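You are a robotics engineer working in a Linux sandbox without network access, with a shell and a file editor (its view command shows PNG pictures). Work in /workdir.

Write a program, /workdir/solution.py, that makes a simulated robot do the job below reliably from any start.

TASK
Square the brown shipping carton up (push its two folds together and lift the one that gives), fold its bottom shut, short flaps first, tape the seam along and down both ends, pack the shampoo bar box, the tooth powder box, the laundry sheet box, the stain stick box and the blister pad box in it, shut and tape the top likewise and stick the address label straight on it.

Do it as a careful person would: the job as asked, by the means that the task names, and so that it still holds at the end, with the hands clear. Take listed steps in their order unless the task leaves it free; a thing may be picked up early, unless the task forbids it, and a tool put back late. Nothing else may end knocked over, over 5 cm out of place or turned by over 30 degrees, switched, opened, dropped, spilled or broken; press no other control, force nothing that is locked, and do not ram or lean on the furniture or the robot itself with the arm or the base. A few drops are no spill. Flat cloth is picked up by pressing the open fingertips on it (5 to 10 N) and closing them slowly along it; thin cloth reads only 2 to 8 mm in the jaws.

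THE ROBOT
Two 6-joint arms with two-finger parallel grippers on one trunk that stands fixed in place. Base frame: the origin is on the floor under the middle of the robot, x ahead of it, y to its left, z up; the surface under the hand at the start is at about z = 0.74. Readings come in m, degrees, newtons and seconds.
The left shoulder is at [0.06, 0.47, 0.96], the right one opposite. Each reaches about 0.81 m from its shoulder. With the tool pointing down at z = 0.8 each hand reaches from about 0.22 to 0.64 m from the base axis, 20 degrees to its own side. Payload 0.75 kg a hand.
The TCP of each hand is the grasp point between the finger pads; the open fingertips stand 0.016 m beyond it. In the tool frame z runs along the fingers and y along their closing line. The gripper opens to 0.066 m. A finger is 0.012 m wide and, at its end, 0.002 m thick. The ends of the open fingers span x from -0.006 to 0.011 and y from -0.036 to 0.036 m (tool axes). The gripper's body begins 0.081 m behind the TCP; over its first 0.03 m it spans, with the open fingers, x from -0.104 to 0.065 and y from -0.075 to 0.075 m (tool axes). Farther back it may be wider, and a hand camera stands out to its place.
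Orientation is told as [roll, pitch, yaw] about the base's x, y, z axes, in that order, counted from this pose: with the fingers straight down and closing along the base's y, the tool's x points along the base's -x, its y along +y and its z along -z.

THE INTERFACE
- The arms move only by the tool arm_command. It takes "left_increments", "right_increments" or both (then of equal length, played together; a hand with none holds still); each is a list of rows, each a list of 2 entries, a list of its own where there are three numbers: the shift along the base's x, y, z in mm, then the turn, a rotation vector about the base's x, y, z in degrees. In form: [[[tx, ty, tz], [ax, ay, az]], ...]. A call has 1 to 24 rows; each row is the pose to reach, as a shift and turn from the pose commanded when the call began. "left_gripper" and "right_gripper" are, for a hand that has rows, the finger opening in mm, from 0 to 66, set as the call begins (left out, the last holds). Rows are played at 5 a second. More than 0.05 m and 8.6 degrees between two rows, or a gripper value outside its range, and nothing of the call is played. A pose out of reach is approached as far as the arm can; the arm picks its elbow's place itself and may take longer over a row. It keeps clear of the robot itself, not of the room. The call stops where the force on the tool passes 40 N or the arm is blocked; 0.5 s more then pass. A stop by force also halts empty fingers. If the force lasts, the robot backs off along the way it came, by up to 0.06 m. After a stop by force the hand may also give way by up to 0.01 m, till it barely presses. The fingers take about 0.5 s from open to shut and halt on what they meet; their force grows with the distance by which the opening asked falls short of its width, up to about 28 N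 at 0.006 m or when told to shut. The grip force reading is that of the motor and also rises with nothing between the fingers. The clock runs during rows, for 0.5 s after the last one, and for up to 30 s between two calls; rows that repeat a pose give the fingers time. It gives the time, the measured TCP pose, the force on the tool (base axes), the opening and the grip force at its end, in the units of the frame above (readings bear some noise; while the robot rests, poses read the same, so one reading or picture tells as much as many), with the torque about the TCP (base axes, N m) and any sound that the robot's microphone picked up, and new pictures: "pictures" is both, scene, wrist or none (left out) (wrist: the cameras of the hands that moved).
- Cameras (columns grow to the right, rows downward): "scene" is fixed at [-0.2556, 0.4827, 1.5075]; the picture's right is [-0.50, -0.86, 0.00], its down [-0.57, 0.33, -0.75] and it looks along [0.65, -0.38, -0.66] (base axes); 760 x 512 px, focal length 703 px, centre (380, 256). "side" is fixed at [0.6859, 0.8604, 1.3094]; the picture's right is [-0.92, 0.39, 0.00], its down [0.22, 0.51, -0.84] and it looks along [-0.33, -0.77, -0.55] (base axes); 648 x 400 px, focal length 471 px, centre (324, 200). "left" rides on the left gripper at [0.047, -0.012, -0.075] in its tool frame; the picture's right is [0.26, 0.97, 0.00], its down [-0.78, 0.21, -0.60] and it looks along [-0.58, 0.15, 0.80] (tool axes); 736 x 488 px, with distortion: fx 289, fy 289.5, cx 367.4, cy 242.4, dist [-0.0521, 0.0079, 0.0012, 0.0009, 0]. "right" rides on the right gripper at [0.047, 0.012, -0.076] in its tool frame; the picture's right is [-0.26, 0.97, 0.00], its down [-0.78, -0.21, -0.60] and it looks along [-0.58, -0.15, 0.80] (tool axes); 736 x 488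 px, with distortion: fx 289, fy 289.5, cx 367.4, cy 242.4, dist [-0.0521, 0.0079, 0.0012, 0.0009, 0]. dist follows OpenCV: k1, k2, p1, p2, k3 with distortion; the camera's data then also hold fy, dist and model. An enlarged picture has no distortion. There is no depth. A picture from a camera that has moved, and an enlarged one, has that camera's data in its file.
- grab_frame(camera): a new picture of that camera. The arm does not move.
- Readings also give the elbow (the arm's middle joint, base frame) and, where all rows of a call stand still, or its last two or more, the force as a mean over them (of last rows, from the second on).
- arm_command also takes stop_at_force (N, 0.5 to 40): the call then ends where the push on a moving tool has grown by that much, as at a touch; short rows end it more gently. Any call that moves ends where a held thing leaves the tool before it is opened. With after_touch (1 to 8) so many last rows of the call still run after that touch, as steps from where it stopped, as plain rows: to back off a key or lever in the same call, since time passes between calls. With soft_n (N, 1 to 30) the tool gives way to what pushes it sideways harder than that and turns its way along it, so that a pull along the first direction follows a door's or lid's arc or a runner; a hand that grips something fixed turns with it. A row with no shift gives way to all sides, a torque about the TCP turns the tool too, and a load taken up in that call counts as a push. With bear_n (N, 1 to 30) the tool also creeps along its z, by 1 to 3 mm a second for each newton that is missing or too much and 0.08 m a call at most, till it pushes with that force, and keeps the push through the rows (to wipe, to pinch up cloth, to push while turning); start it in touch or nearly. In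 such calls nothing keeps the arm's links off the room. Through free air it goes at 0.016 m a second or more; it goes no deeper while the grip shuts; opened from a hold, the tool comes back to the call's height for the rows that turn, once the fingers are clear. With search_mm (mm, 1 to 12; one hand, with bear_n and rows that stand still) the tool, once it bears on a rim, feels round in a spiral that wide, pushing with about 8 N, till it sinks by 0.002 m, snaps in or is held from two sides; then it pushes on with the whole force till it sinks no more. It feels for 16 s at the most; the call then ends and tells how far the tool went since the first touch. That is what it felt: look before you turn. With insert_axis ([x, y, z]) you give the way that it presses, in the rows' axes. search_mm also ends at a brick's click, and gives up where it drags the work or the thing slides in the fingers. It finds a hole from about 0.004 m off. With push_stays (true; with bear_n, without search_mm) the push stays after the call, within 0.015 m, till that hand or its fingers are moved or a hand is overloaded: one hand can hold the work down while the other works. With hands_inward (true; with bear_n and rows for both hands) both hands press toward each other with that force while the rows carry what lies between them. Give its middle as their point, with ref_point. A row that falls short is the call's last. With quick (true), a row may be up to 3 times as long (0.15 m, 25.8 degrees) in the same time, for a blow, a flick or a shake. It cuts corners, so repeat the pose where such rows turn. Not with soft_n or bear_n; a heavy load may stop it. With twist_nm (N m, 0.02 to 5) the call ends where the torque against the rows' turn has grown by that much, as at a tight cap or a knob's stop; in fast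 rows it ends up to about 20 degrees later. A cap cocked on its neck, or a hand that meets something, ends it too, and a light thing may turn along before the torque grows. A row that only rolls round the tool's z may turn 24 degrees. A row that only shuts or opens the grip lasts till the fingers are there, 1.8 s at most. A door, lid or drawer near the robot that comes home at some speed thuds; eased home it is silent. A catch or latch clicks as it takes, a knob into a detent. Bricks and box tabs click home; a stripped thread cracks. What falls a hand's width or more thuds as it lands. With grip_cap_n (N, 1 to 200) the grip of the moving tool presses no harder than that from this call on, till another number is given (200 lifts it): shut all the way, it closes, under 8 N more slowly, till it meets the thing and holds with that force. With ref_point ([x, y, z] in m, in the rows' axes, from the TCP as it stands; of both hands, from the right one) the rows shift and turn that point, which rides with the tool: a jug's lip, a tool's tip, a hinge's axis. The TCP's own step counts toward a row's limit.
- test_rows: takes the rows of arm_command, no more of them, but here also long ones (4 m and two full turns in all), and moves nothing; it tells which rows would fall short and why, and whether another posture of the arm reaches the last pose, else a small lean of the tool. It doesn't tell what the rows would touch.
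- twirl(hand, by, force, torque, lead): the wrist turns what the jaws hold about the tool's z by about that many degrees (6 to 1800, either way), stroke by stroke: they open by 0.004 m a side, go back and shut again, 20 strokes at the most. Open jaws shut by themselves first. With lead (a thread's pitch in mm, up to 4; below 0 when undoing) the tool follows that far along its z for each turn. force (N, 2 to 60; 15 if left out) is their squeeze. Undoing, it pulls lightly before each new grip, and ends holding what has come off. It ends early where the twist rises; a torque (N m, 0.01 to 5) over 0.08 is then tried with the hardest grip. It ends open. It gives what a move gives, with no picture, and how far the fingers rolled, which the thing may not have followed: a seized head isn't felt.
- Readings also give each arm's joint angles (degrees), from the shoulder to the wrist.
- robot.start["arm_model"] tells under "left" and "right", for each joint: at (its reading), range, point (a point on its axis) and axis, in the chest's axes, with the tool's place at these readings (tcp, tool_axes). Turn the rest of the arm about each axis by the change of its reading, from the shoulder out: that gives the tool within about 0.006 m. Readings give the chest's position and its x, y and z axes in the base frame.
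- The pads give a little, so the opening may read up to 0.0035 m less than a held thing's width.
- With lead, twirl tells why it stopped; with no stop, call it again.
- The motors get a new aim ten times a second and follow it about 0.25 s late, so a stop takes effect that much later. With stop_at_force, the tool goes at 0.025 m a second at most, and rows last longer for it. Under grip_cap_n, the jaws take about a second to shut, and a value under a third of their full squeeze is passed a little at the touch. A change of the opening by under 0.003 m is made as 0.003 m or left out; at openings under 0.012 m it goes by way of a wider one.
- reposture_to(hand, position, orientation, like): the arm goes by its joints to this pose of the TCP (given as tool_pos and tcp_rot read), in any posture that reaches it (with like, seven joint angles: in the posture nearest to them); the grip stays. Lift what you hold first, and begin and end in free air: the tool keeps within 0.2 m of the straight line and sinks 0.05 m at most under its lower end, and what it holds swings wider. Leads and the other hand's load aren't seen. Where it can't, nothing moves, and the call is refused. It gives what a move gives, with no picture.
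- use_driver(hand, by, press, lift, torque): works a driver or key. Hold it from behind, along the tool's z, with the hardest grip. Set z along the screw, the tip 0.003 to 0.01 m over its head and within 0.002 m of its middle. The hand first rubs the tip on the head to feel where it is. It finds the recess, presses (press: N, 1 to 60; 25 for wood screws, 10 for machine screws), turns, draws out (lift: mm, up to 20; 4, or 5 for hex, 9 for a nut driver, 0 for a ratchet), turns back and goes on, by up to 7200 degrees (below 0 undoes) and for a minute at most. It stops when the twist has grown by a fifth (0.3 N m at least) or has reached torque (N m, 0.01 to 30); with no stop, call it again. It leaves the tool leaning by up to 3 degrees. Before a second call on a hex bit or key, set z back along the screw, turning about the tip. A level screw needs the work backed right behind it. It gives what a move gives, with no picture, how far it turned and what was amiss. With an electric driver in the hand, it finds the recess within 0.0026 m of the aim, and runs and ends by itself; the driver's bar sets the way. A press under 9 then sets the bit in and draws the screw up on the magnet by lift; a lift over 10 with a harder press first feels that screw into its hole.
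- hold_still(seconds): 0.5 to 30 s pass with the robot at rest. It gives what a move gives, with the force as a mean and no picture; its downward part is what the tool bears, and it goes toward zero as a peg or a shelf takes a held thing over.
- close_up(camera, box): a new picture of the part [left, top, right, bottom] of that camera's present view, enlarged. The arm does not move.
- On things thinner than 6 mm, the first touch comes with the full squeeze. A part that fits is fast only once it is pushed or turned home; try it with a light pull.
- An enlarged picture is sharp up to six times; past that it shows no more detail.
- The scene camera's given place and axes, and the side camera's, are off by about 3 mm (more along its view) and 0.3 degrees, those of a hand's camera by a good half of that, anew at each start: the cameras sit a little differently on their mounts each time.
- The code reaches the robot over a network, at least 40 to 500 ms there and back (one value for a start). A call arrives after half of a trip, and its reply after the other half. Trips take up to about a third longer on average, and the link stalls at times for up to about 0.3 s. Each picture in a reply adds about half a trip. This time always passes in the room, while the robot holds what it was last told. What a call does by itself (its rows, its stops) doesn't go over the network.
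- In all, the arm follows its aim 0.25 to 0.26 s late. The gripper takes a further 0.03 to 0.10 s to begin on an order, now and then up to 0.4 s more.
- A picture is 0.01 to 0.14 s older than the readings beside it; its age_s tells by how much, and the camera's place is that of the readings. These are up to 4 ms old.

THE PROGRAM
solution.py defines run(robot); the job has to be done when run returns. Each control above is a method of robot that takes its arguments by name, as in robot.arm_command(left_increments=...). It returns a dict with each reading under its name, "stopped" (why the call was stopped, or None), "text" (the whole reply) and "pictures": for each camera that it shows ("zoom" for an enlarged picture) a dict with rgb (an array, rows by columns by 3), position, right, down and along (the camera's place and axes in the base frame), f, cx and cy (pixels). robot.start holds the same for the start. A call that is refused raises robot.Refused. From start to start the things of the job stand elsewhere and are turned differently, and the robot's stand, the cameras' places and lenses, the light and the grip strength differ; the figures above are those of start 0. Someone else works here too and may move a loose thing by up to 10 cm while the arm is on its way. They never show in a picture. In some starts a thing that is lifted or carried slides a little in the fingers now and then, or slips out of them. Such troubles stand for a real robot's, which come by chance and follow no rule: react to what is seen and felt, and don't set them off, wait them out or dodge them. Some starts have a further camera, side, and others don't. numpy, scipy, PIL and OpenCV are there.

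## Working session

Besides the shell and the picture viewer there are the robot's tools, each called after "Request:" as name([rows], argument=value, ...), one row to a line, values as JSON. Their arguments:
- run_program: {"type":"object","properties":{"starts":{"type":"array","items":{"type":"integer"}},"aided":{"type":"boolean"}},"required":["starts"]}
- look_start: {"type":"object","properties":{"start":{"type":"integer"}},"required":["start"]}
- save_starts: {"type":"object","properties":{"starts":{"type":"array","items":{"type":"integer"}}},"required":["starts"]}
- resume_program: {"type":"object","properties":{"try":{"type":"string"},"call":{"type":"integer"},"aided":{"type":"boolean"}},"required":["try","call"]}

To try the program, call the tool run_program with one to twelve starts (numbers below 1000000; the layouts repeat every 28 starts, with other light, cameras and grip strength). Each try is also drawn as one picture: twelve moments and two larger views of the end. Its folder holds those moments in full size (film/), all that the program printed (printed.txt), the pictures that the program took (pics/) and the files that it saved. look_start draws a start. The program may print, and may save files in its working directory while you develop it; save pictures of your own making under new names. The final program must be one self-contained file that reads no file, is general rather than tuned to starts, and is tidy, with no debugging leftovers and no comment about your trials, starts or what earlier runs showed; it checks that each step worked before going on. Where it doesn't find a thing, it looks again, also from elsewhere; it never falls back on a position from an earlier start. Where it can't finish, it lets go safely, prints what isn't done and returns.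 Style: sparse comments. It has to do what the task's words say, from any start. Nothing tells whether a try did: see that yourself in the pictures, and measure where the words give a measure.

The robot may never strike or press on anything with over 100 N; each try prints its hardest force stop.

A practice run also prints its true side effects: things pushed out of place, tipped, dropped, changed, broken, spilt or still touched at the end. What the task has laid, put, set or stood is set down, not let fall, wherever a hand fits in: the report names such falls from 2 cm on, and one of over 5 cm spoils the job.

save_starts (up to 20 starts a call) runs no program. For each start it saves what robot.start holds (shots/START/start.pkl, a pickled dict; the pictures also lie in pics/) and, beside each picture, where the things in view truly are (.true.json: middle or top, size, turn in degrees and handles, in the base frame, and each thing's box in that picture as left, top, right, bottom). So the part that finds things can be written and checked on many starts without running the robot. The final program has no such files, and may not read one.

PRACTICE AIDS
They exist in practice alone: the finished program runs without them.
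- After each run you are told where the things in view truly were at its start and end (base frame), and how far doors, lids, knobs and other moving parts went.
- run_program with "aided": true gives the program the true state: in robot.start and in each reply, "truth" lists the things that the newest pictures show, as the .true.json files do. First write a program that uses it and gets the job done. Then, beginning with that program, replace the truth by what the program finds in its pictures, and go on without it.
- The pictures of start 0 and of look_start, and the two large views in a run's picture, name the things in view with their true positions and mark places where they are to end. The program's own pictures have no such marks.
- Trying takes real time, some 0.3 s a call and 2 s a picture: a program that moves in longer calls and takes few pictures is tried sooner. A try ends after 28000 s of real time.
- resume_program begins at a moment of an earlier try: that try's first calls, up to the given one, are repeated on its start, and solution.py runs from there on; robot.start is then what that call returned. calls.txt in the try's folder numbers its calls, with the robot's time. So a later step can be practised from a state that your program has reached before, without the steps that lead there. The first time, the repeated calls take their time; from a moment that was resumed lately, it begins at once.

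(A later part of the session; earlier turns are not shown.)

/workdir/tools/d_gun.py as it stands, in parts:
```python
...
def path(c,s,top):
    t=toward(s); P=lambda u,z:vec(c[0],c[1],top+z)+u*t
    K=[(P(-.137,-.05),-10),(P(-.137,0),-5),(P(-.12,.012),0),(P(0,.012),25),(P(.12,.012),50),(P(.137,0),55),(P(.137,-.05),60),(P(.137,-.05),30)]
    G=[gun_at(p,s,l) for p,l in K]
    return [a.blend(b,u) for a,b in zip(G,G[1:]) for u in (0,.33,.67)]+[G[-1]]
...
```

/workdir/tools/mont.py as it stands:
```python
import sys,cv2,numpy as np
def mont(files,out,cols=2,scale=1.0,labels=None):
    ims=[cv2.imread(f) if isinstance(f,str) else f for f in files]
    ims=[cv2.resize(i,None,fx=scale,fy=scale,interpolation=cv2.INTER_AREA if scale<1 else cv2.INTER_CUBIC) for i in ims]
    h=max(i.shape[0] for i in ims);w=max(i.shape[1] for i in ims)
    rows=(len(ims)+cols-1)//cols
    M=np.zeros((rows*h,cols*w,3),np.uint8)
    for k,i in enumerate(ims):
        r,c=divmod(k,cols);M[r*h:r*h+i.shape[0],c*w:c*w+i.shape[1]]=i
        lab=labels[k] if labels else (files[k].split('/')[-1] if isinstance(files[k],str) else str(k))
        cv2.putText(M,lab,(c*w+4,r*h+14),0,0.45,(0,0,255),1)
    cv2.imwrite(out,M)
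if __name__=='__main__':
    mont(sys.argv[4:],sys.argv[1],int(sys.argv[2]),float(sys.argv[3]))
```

View /workdir/view/last0.png

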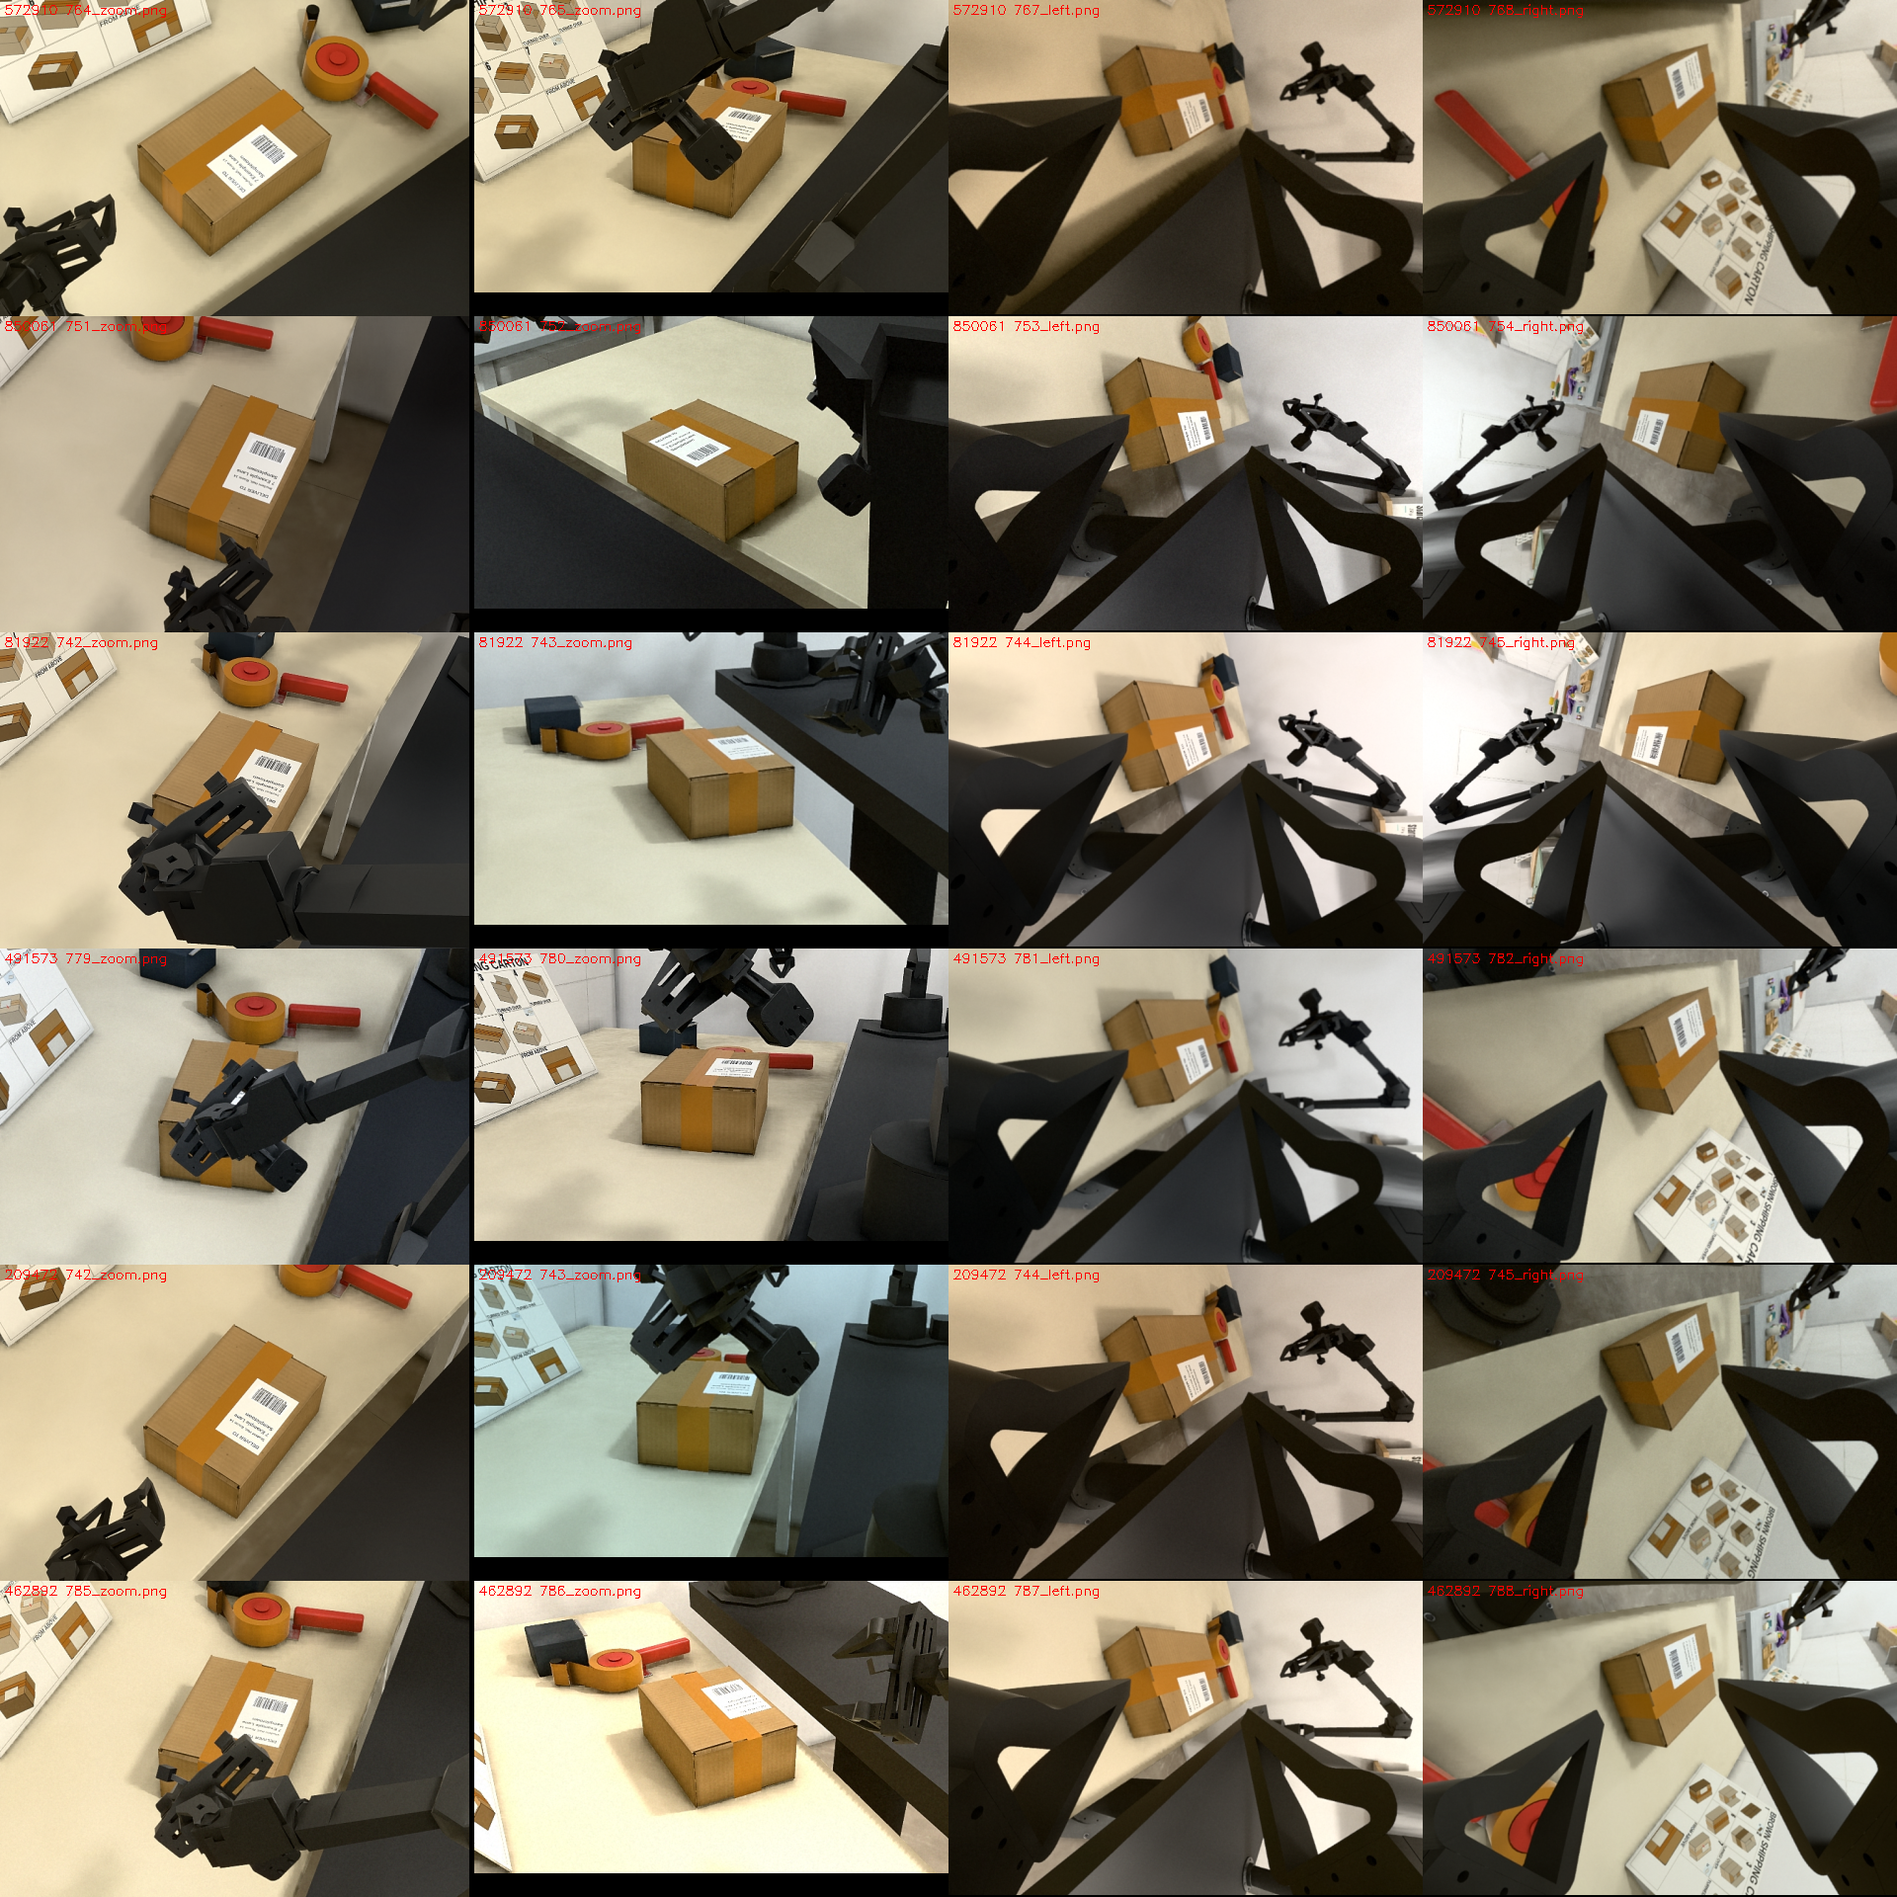

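View /workdir/view/last1.png

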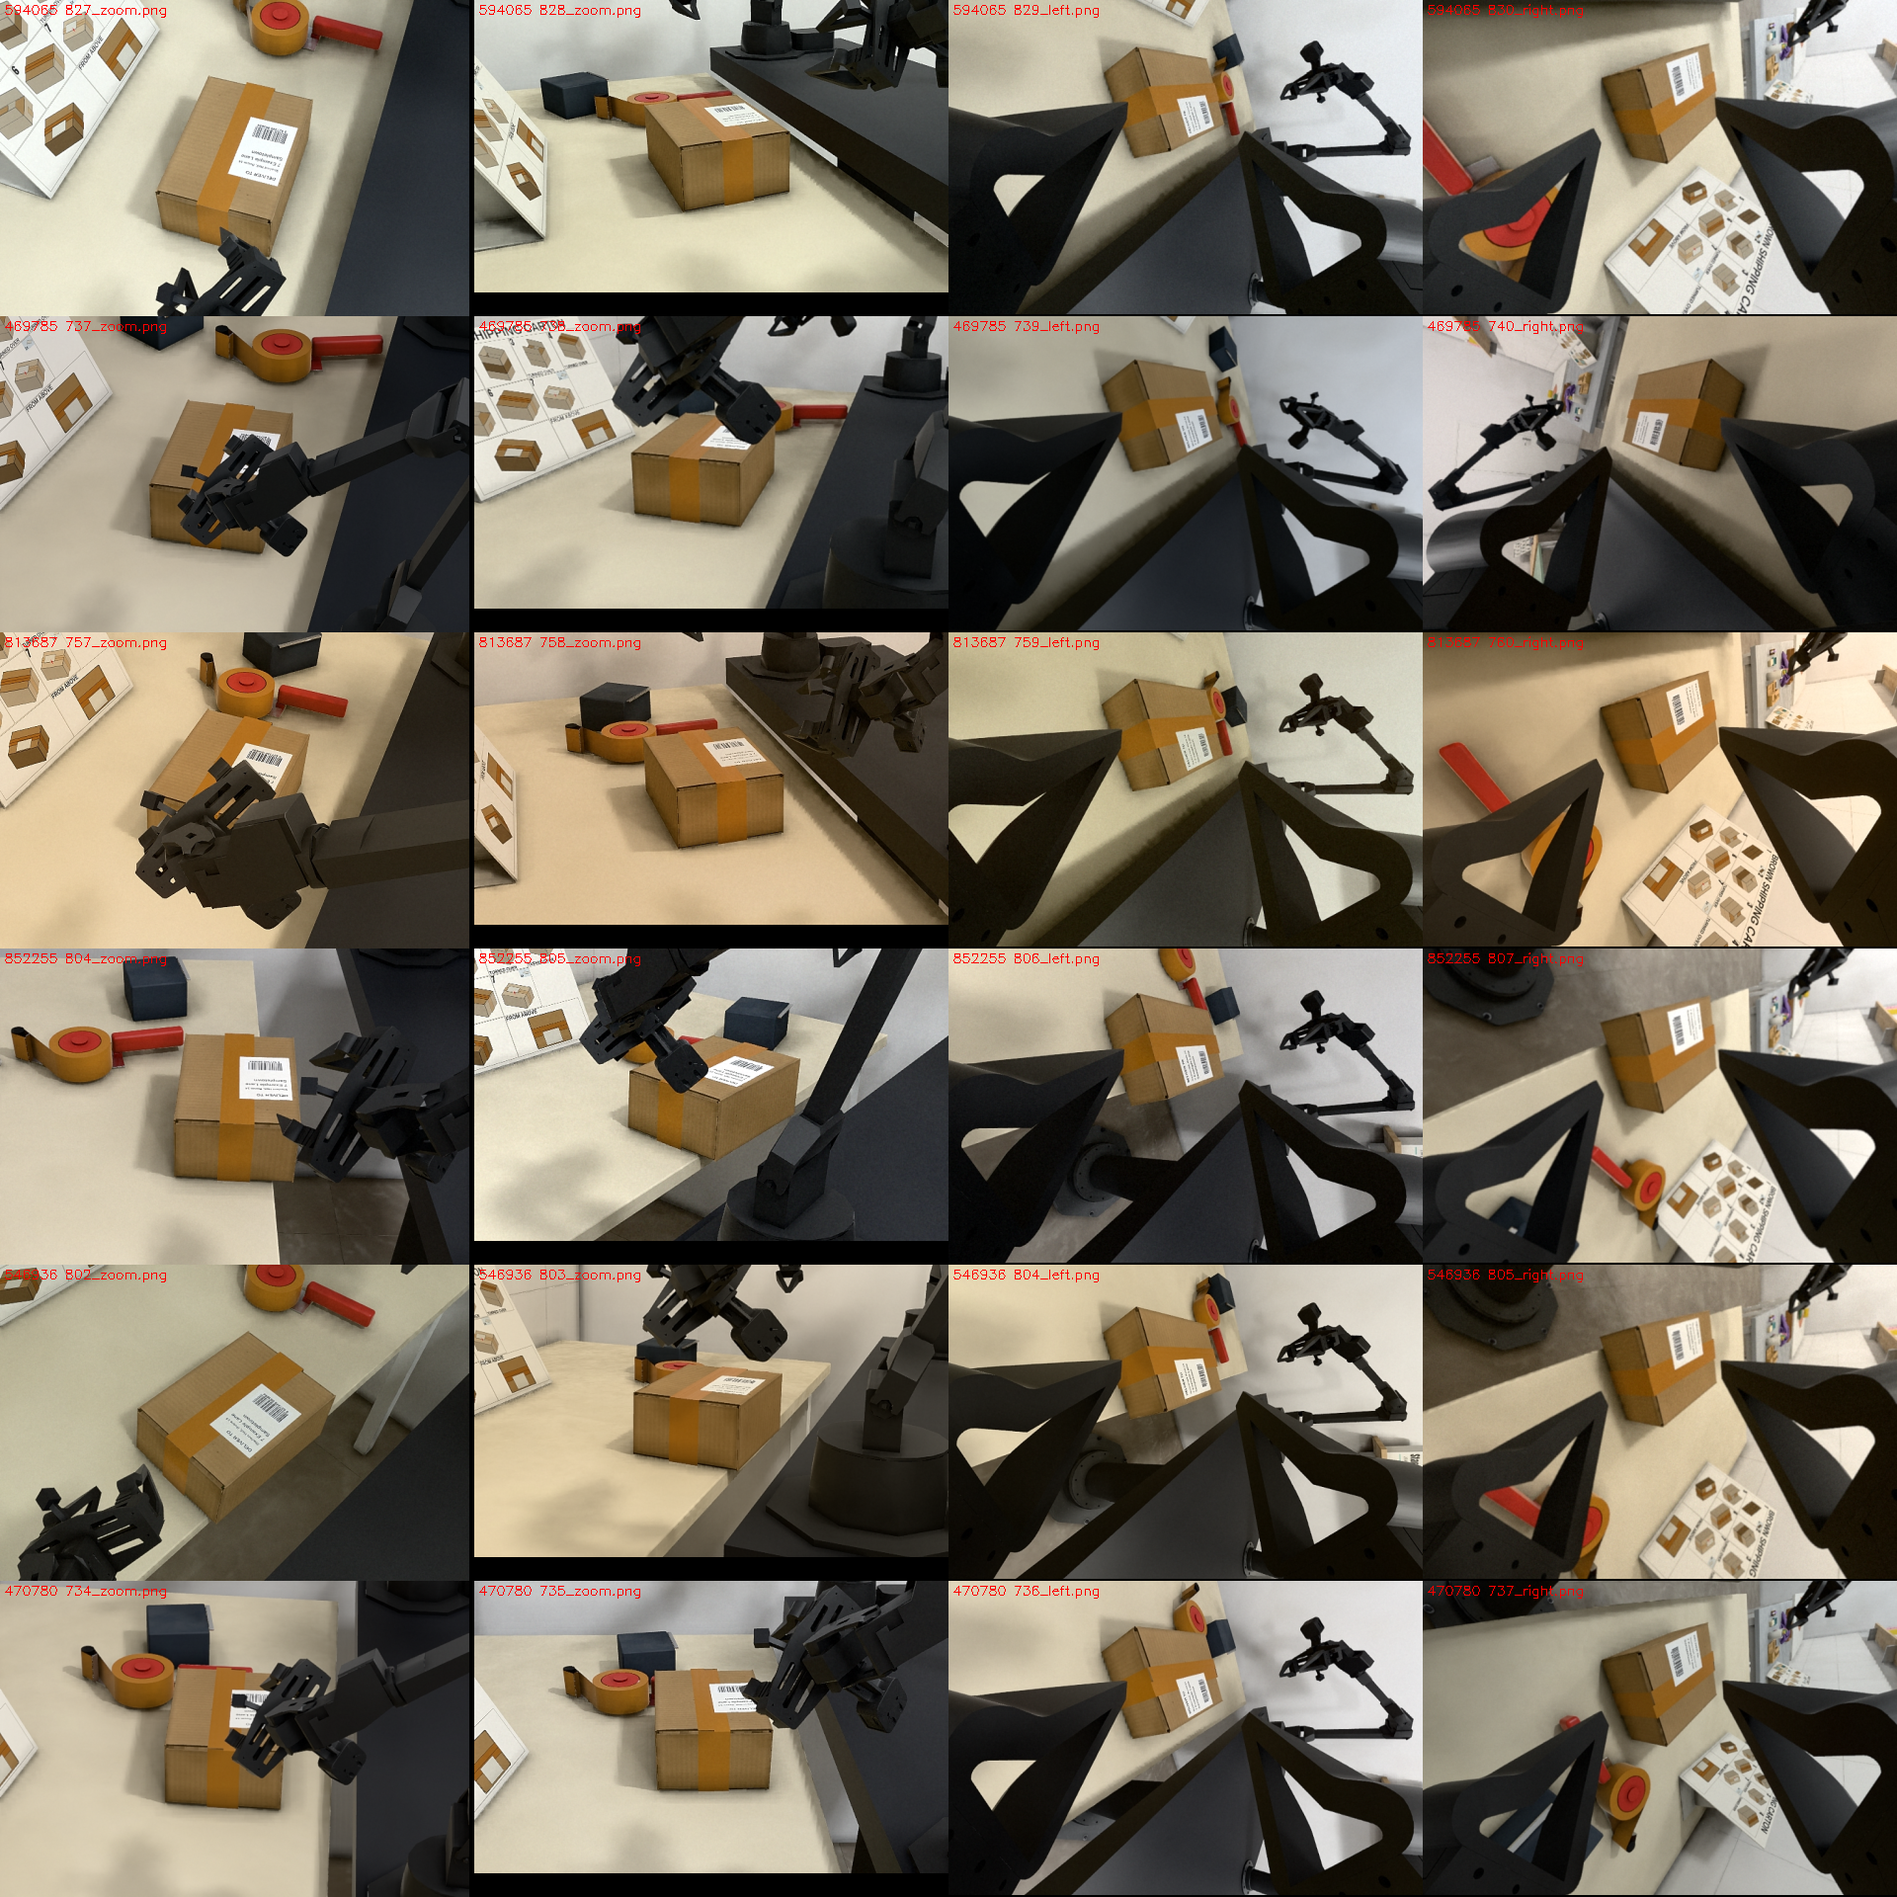

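```bash
cd /workdir && cat > tools/seq.py <<'E'
"""seq.py RUN START... : the kinds of pictures a try took, in order"""
import sys,glob,os,json
for s in sys.argv[2:]:
    P=sorted(glob.glob(f'runs/{int(sys.argv[1]):03d}_start{s}/pics/*.png'), key=lambda f:int(os.path.basename(f).split('_')[0]))
    t=''.join({'scene':'S','side':'D','zoom':'z','left':'l','right':'r'}[os.path.basename(f)[:-4].split('_')[1]] for f in P[4:])
    print(f'{s:>7}',len(P),t.replace('zzlr','L').replace('SD','B').replace('zzr','G'))
E
python tools/seq.py 88 572910 850061 81922 491573 209472 462892 594065 469785 813687 852255 546936 470780; sed -n 1729,1925p solution.py
```

```text
 572910 227 BBlrlrlrlrBlrlrlrllBlllBlLLLLLLLLGrrrLrLLLrGrrrLrLLBlllLlBlllLlBlllLlBlllLlBlllLlLLLGrrrLrLLLLrGrrrLrGLllLL
 850061 222 BBlrlrlrlrBlrlrlrllBlLLLLLLLLGrrrLrLLLrGrrrLrLLBlllLlBlllLlBlllLlBlllLlBlllLlLLLGrrrLrLLLLrGrrrLrGLllLL
  81922 226 BBlrlrlrlrBlrlrlrllBlllBlLLLLLLLLGrrrLrLLLrGrrrLrLLBlllLlBlllLlBlllLlBlllLlBlllLlLLLGrrrLrLLLLrGrrrLrGLlLL
 491573 237 BBlrlrlrlrBlrlrlrllBlllBlllBlllBlLLLLLLLLGrrrLrLLLrGrrrLrLLBlllLlBlllLlBlllLlBlllLlBlllLlLLLGrrrLrLLLLrGrrrLrGLllLL
 209472 223 BBlrlrlrlrBlrlrlrllBlllBllLLLLLLLLGrrrLrLLLrGrrrLrLLBlllLlBlllLlBlllLlBlllLlBlllLlLLLGrrrLrLLLrGrrrLrGLlLL
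 462892 241 BBlrlrlrlrBlrlrlrllBlrrBlrrBlllBlLLLLLLLGrrrLrLLLrGrrrLrLLBlllLlBlllLlBlllLBlllLlBlllLlBlllLlLLLGrrrLrLLLLrGrrrLrGLlLL
 594065 250 BBlrlrlrlrBlrlrlrrrBlllBlLLLLLLLLGrrrLrLLLrGrrrLrLLBlllLlBlllLlBlllLBlllLlBlllLlBlllLlLLLGrrrLrLLLGrrrLrLLrGrrrLrGLlLL
 469785 226 BBlrlrlrlrBlrlrlrllBlllBlLLLLLLLLGrrrLrLLLrGrrrLrLLBlllLlBlllLlBlllLlBlllLlBlllLlLLLGrrrLrLLLLrGrrrLrGLlLL
 813687 234 BBlrlrlrlrBlrlrlrllBlLLLLLLLLLGrrrLrLLLrGrrrLrLLBlllLlBlllLlBlllLlBlllLBlllLlBlllLlLLLGrrrLrLLLLrGrrrLrGLlLL
 852255 241 BBlrlrlrlrBlrlrlrllBlllBlllBlllBlllBlLLLLLLLLGrrrLrLLLrGrrrLrLLBlllLlBlllLlBlllLlBlllLlBlllLlLLLGrrrLrLLLLrGrrrLrGLlLL
 546936 243 BBlrlrlrlrBlrlrlrllBlllBlllBlllBllllBlLLLLLLLLGrrrLrLLLrGrrrLrLLBlllLlBlllLlBlllLlBlllLlBlllLlLLLGrrrLrLLLLrGrrrLrGLllLL
 470780 221 BBlrlrlrlrBlrlrlrllBlLLLLLLLLGrrrLrLLLrGrrrLrLLBlllLlBlllLlBlllLlBlllLlBlllLlLLLGrrrLrLLLLrGrrrLrGLlLL
class Taping(Folding):
    def gun_room(self, gun, blocks=None):
        points = gun @ np.vstack([b.pose @ (grid(*[np.linspace(-0.5, 0.5, 5)] * 3) * b.size) for b in GUN_HULL])
        return min(b.distance(points).min() for b in blocks or self.obstacles("gun"))

    def gun_lift(self, gun):
        """The hand's way from the handle up. The gun is drawn back, tips on its nose and turns in the jaws till it hangs."""
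        arm, blocks, side, back = self.right, self.obstacles("gun"), np.sign(gun.R[2, 2]), -toward(gun.yaw)
        pinch, hang = self.grip.inv() @ TIPS, np.degrees(np.arctan2(-self.grip.R[0, 0], self.grip.R[2, 0]))
        hang, tilt = (hang, np.interp(hang, (-10, 6, 46), (58, 66, 26))) if side > 0 else (20, 66)
        nose, steep = Pose(NOSE * (1, 1, side)), rot(Z, gun.yaw) @ rot(Y, tilt) @ rot(X, 90 - 90 * side)

        def tipped(s, drag):
            return (gun @ nose).blend(Pose(gun @ nose.p, steep), s).moved(min(2 * s, 1) * drag) @ nose.inv()

        def options():
            ways = back, unit((arm.chain.shoulder - gun.p) * (1, 1, 0))
            for drag in [far * way for far in np.arange(0, 0.21, 0.04) for way in ways]:
                room = min(0.025, *(self.gun_room(tipped(s, drag)) for s in (0.5, 0.75, 1)))
                room += min(0.015, *(self.gun_room(tipped(s, drag), [PLATFORM]) for s in (0.125, 0.25, 0.375)))
                for dip in vec(68, 76, 84, 92, 60, 52) + np.degrees(np.arcsin(gun.R[2, 0])):
                    path = [tipped(s, drag) @ gun_grasp(side * dip * (1 - s) + hang * s, pinch) for s in np.linspace(0, 1, 9)]
                    gaps, margins = np.transpose([arm.room(pose, 0.03, blocks) for pose in path[::2]])
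                    # On a stretched arm the joints' friction reads as a great force.
                    yield min(*margins, 8) + min(margins[-1], 20) / 3 + 200 * (room + min(*gaps, 0.01)) - 8 * norm(drag), path

        path = max(options(), key=lambda option: option[0])[1]
        return path + [arm.drawn_in(path[-1].moved(0.08 * Z + 0.03 * back), 22)]

    def handle_room(self, gun):
        blocks, side = self.obstacles("gun"), np.sign(gun.R[2, 2])
        rooms = [self.right.room(gun @ gun_grasp(side * dip), 0.06, blocks) for dip in (52, 68, 84)]
        return max(min(gap, margin / 400) for gap, margin in rooms)

    def table_room(self, gun):
        return min(0.02, self.gun_room(gun), self.gun_room(gun, [PLATFORM]), (self.edge.inv() @ gun.p)[0] - 0.05)

    def drag_gun(self, spot, shift, there):
        """Press a fingertip on that spot of the gun and draw it along."""
        arm, blocks = self.right, self.obstacles("gun")

        def ease(pose):
            gaps, margins = np.transpose([arm.room(pose.moved(d), 0, blocks) for d in (0.05 * Z, 0, shift)])
            return min(*margins, 10) + 400 * min(*gaps, 0.02) - 4 * pose.R[2, 2]

        press = max((tip_at(spot, hand(*way)) for way in grid(range(-90, 91, 30), (84, 68, 52), (0, 90, 180))), key=ease)
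        arm.point = vec(0.0025, 0, 0.016)
        self.swing(right=press.moved(0.06 * Z), grip={"right": 0})
        self.move(right=press.moved(0.015 * Z), speed=0.08)
        self.move(right=press, push={"right": -10 * Z}, speed=0.03)
        self.move(right=press.moved(shift), speed=0.04)
        self.move(right=arm.goal.moved(0.07 * Z), push={"right": 0})
        self.gun = there
        self.see_gun()

    def topple_gun(self):
        """Tip a gun that stands on edge over by the top of its roll."""
        gun, roll = self.gun, self.gun @ ROLL.pose.p
        lying = lambda way: gun.turned(np.cross(Z, way), 90, vec(*roll[:2], TABLE) + 0.028 * way)
        ways = [toward(heading(side * gun.R[:, 2])) for side in (1, -1)]
        way = max(ways, key=lambda way: self.table_room(lying(way)) + 0.005 * lying(way).R[2, 2])
        self.drag_gun(roll + 0.05 * Z, 0.07 * way, lying(way))
        if on_edge(self.gun):
            raise Trouble("the tape gun stands on edge")

    def slide_gun(self):
        """Slide a gun that lies too near to something to where the hand has room."""
        def worth(shift):
            room = min(self.handle_room(gun.moved(shift)), self.table_room(gun.moved(shift)))
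            return room + min(self.gun_room(gun.moved(shift / 2)), 0) - 0.1 * norm(shift)

        gun = self.gun
        shift = max(grid(*[np.arange(-0.1, 0.11, 0.02)] * 2, [0]), key=worth)
        self.drag_gun(vec(*(gun @ vec(0.018, -0.005, 0))[:2], GUN_LEVEL + 0.025), shift, gun.moved(shift))

    def take_gun(self):
        arm, self.grip = self.right, HANGING
        self.see_gun()
        if on_edge(self.gun):
            self.topple_gun()
        if self.handle_room(self.gun) < 0.002:
            self.slide_gun()
        gun, side, (grasp, *lift, high) = self.gun, np.sign(self.gun.R[2, 2]), self.gun_lift(self.gun)
        arm.point, up = vec(0, 0, 0), side * gun.R[:, 2]
        self.swing(right=grasp.moved(0.08 * up), grip={"right": 60})
        self.move(right=grasp.moved(0.045 * up), rest=1)
        self.settle(arm)
        if share_of([self.picture("right")], GUN[0].at(gun), RED, PINK, ORANGE) < 0.4:
            raise Trouble("the tape gun has been moved")
        self.move(right=grasp, speed=0.05)
        self.move(grip={"right": 0}, rest=3)
        if not 0.012 < arm.width < 0.03:
            raise Trouble("the jaws missed the gun's handle")
        if not self.gun_place or gun.gap(self.gun_place)[0] > 0.045 and not self.gun_fell:
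            # It goes back where it lay, give or take a finger's width for room.
            places = [level(*(gun.p[:2] + d), GUN_LEVEL, gun.yaw) for d in grid(*[(0, -0.012, 0.012)] * 2)]
            self.gun_place = max(places, key=lambda place: min(self.gun_room(place), 0.025) - 0.1 * place.gap(gun)[0])
        arm.load, arm.point, arm.cargo = [(-1.8 * Z, vec(0, 0, 0))], self.grip @ ROLLER, "gun"
        self.move(right=lift, speed=0.08)
        arm.load = [(-3.4 * Z, self.grip @ vec(0.02, 0, 0))]
        self.move(right=high, speed=0.1)
        if side < 0:
            self.swing(right=high.turned(high.R[:, 2], 180), turn=25)

    def see_grip(self):
        """Look how the gun sits in the jaws."""
        arm = self.right
        self.move(right=arm.goal, rest=1)
        if arm.width < 0.012:
            raise Trouble("the tape gun slipped out")
        self.grip = find_held_gun(self.picture("right"), arm.pose) or self.grip

    def carry_gun(self, pose):
        """Turn the gun about its middle on the way, so that it sweeps little room."""
        middle = Pose(self.grip.p)
        start, end = self.right.goal @ middle, pose @ middle
        self.move(right=[start.blend(end, s).moved(0.04 * np.sin(np.pi * s) * Z) @ middle.inv()
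                         for s in np.linspace(0, 1, 13)[1:]])

    def put_gun(self):
        arm = self.right
        self.carry_gun(self.gun_lift(self.gun_place)[-1])
        self.see_grip()
        grasp, *lift, _ = self.gun_lift(self.gun_place)
        self.move(right=lift[-1].moved(0.015 * Z), speed=0.1)
        self.settle(arm, within=0.002)
        arm.load = [(-1.8 * Z, vec(0, 0, 0))]
        self.move(right=lift[-1].moved(-0.001 * Z), speed=0.03)
        self.move(right=[pose.moved(-0.001 * Z) for pose in lift[::-1]], speed=0.08)
        arm.load = []
        self.move(right=grasp.moved(0.001 * Z), speed=0.04)
        self.move(grip={"right": 60}, rest=2)
        self.gun, self.gun_fell, arm.cargo = self.gun_place, False, None
        self.move(right=grasp.moved(0.08 * Z))

    def roller_at(self, along, across, up, pitch=30, nod=0):
        """The hand that has the roller at this place over the seam, once the gun has given way in the jaws by `nod`."""
        gun = gun_at(self.carton.pose @ vec(along, across, TOP + up), self.carton.yaw, pitch)
        return gun @ (self.grip @ Pose((0, 0, 0)).turned(Z, nod, PINCH)).inv()

    def tape_seam(self, bare):
        at = lambda along, across=0.0, up=0.011: self.roller_at(along, across, up, nod=4)
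        self.move(right=[at(0.02, 0, 0.08), at(-0.01, 0, 0.04)])
        self.settle(self.right, within=0.002)
        self.move(right=at(-0.01), speed=0.04, push={"right": -5 * Z})
        for u, wanted in zip(SEAM, bare):
            heard = self.rips
            for pose in (at(u), at(u + 0.003, 0, 0.007), at(u - 0.005, 0.012, 0.007), at(u, -0.012, 0.005)):
                self.move(right=pose, speed=0.04)
                if self.rips > heard or not wanted:
                    break
        self.move(right=at(0.112, 0, 0.04), push={"right": 0}, speed=0.06)

    def tape_wall(self, heights):
        """Roll along the wall from height to height. The flatter the gun, the less the push levers the jaws open."""
        arm, way, feeder, out = self.right, self.carton.pose.R[:, 0], [b.at(self.label) for b in FEEDER_HULL], 0.016

        def at(out, up):
            room = lambda along, pitch: arm.room(self.roller_at(along, 0, up, pitch), 0.02, feeder)[0]
            clear = lambda pitch: min(room(0.125, pitch), room(0.16, pitch)) > 0.01
            return self.roller_at(LONG / 2 + out, 0, up, next(filter(clear, range(-2, 24, 2)), 24))

        self.move(right=[self.roller_at(0.17, 0, 0.03, 20), at(0.04, heights[0]), at(0.028, heights[0])], speed=0.07)
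        self.settle(arm, within=0.002)
        for h in (heights[0], *heights):
            self.move(right=at(out, h), push={"right": -7 * way}, speed=0.04)
            out = np.clip(out - arm.lag @ way, -0.004, 0.024)
        self.move(right=at(0.04, heights[-1]), push={"right": 0}, speed=0.05)
        self.move(right=self.roller_at(0.19, 0, 0.05), speed=0.08)

    def see_tape(self):
        self.see_carton(flaps=(8, 2, 8, 2))
        return find_bare(self.picture("right"), self.carton) | (self.carton.upper.min() < 75)

    def tape_half(self):
        """Lay a strip from the middle of the seam to its right end and down the wall, or mend the one that is there."""
        if self.carton.upper.min() < 75:
            self.shut_long()
        bare = np.ones(7, bool) if self.left.push.any() else self.see_tape()
        if not bare.any():
            return
        if not self.left.push.any():
            self.hold_seam()
        self.take_gun()
        self.carry_gun(self.roller_at(0.08, 0, 0.09))
        self.see_grip()
        self.right.point = self.grip @ ROLLER
        if bare[:6].any():
            self.tape_seam(bare)
        if bare[6]:  # A gap on the wall is mended from below up over the edge, which leaves out no height.
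            self.tape_wall(np.linspace(-0.014, -0.058, 5) if bare[:6].any() else np.linspace(-0.058, 0.02, 7))
        self.leave_seam()
        self.put_gun()
        if self.see_tape().any():
            raise Trouble("the tape has a gap")
```

```bash
cd /workdir && sed -n 2035,2078p solution.py; sed -n 1220,1275p solution.py; cat > tools/part.py <<'E'
"""part.py RUN START FROM TO OUT [cols width]: a sheet of the pictures numbered FROM..TO"""
import sys,glob,os,cv2
sys.path.insert(0,'tools')
from mont import mont
run,s,a,b,out=sys.argv[1:6]; cols=int(sys.argv[6]) if len(sys.argv)>6 else 4; W=int(sys.argv[7]) if len(sys.argv)>7 else 440
num=lambda f:int(os.path.basename(f).split('_')[0])
P=[f for f in sorted(glob.glob(f'runs/{int(run):03d}_start{s}/pics/*.png'), key=num) if int(a)<=num(f)<=int(b)]
ims=[cv2.imread(f) for f in P]; ims=[cv2.resize(i,None,fx=W/i.shape[1],fy=W/i.shape[1],interpolation=cv2.INTER_AREA) for i in ims]
mont(ims,out,cols,1.0,[os.path.basename(f) for f in P])
E
for s in 462892 594065 813687; do echo $s; ls runs/088_start$s/pics/*_scene.png | xargs -n1 basename | tr '\n' ' '; echo; done
```

```text
    def stow(self, box, grip, end, roll):
        arm = self.left

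        def entry():
            inside, (way, side, _) = stowed(self.carton, box, grip, end, roll), self.carton.pose.R.T
            mouth = inside.moved((0.865 - inside.p[2]) * Z - 0.003 * np.sign(roll) * side)
            overs = [mouth.moved(0.115 * Z).turned(side, -lean).moved(-0.0012 * lean * way * (end > 0))
                     for lean in range(0, 25, 4)]
            return inside, mouth, next((p for p in overs if arm.chain.solve(p)[1] > 12), overs[-1])

        self.move(arm.drawn_in(arm.goal.moved((0.97 - arm.goal.p[2]) * Z)))
        self.swing(entry()[2])
        self.settle(arm, within=0.002)
        self.carton = self.carton.but(corner=90, upper=OPEN)
        self.glance(skew=1, flaps=2)
        inside, mouth, over = entry()
        self.move([over, mouth], speed=0.1)
        self.move(inside.moved(0.04 * Z), speed=0.06)
        self.set_down(arm, inside, min(jaws_for(box), box.size[1] + 0.013))
        self.move([inside.moved(0.04 * Z), mouth, over], speed=0.12)

    def is_packed(self, name):
        """Whether the box shows inside the carton."""
        middle = self.carton.pose.p
        self.swing(self.facing(self.left, middle + (0, 0.02, 0.23), middle), grip={"left": 66}, rest=1)
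        floor = self.carton.pose @ grid(np.arange(-0.115, 0.116, 0.003), np.arange(-0.08, 0.081, 0.003), [-0.01])
        return np.sum(self.picture("left").kinds_at(floor) == BOXES[name][0]) > 15

    def pack(self, name):
        self.zones = [Block((0, 0, 0), (0.33, 0.33, 0.1)).at(self.place)]
        for _ in range(5):
            if name in self.find_boxes():
                break
            way = self.handy(name, self.boxes[name])
            if way:
                self.pick(self.left, name, *way)
                self.stow(*way, *STOWAGE[name][2:])
                break
            if not self.put_aside([name]):
                raise Trouble(f"the {name} box can't be taken")
        if not self.is_packed(name):
            raise Trouble(f"the {name} box is not in the carton")
        del self.boxes[name]

    def sighted(self, arm, name, box):
        """The box as it shows from close by."""
        def stays(seen):
            return seen and abs(seen.size[2] - box.size[2]) < 0.003 and np.all(np.array(seen.pose.gap(box.pose)) < (0.015, 12))

        views = [self.picture(arm.name)]
        seen = find_box(views, name, box)
        if not stays(seen):
            seen = find_box(views + self.look(box.pose.p, 0.15, ()), name, box) or seen
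        self.boxes[name] = seen or box
        if not stays(seen):
            raise Trouble(f"the {name} box is not where it was")
        return seen

    def still_there(self, arm, name, box):
        views = [self.picture(arm.name)]
        if share_of(views, box, BARE, BROWN) > max(0.45, 3 * share_of(views, box, BOXES[name][0])):
            raise Trouble(f"the {name} box has been moved")

    def pick(self, arm, name, box, grip):
        """Take a box after a last look at it, and lift it clear of the others."""
        blocks, grasp, jaws = self.obstacles(name), box.pose @ grip, jaws_for(box)
        backs = [grasp.moved(up * Z - back * grasp.R[:, 2]) for back, up in ((0.1, 0.01), (0.07, 0.05), (0.04, 0.08))]
        aloof = next((p for p in backs if np.all(np.array(arm.room(p, jaws, blocks)) > (0.006, 3))), backs[-1])
        arm.point = vec(0, 0, 0)
        self.swing(**{arm.name: aloof}, grip={arm.name: 66})
        self.settle(arm, within=0.0015)
        box = self.sighted(arm, name, box)
        grasp = box.pose @ grip
        self.move(**{arm.name: grasp.moved(0.005 * Z - 0.04 * grasp.R[:, 2])}, grip={arm.name: 1000 * jaws}, rest=1)
        self.settle(arm, within=0.0015)
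        self.still_there(arm, name, box)
        self.move(**{arm.name: grasp}, speed=0.06)
        self.move(grip={arm.name: 0}, rest=4, grip_cap_n=9)
        if not -0.008 < arm.width - box.size[1] < 0.005:
            raise Trouble(f"the jaws missed the {name} box")
        arm.load, arm.held, arm.cargo = [(-0.7 * Z, vec(0, 0, 0))], [Block(grip.inv(), box.size)], name
        self.move(**{arm.name: grasp.moved(0.055 * Z)})

    def set_down(self, arm, pose, jaws):
        self.move(**{arm.name: pose.moved(0.012 * Z)}, speed=0.1)
        self.settle(arm, within=0.002)
        if arm.width < 0.015:
            raise Trouble(f"the {arm.cargo} box slipped out")
        self.move(**{arm.name: pose}, speed=0.04)
        arm.empty()
        self.move(grip={arm.name: 1000 * jaws}, rest=2, grip_cap_n=200)

    def put_down(self, arm, there):
        """Set the box in the hand down on the table."""
        name, goal = arm.cargo, there.pose @ arm.held[0].pose.inv()
        self.swing(**{arm.name: goal.moved(0.055 * Z)})
        self.set_down(arm, goal, jaws_for(there))
        self.boxes[name] = there
        self.move(**{arm.name: [goal.moved(-0.04 * goal.R[:, 2]), goal.moved(0.06 * Z - 0.08 * goal.R[:, 2])]})

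462892
000_scene.png 001_scene.png 003_scene.png 019_scene.png 052_scene.png 067_scene.png 090_scene.png 110_scene.png 390_scene.png 418_scene.png 447_scene.png 465_scene.png 492_scene.png 519_scene.png 
594065
000_scene.png 001_scene.png 003_scene.png 020_scene.png 053_scene.png 075_scene.png 372_scene.png 400_scene.png 429_scene.png 447_scene.png 477_scene.png 505_scene.png 
813687
000_scene.png 001_scene.png 003_scene.png 019_scene.png 049_scene.png 358_scene.png 385_scene.png 413_scene.png 441_scene.png 460_scene.png 489_scene.png 
```

```bash
cd /workdir && python tools/part.py 88 462892 447 492 view/p1.png 5 380; python tools/part.py 88 594065 429 477 view/p2.png 5 380; python tools/part.py 88 813687 441 489 view/p3.png 5 380
```

```text
(no output)
```

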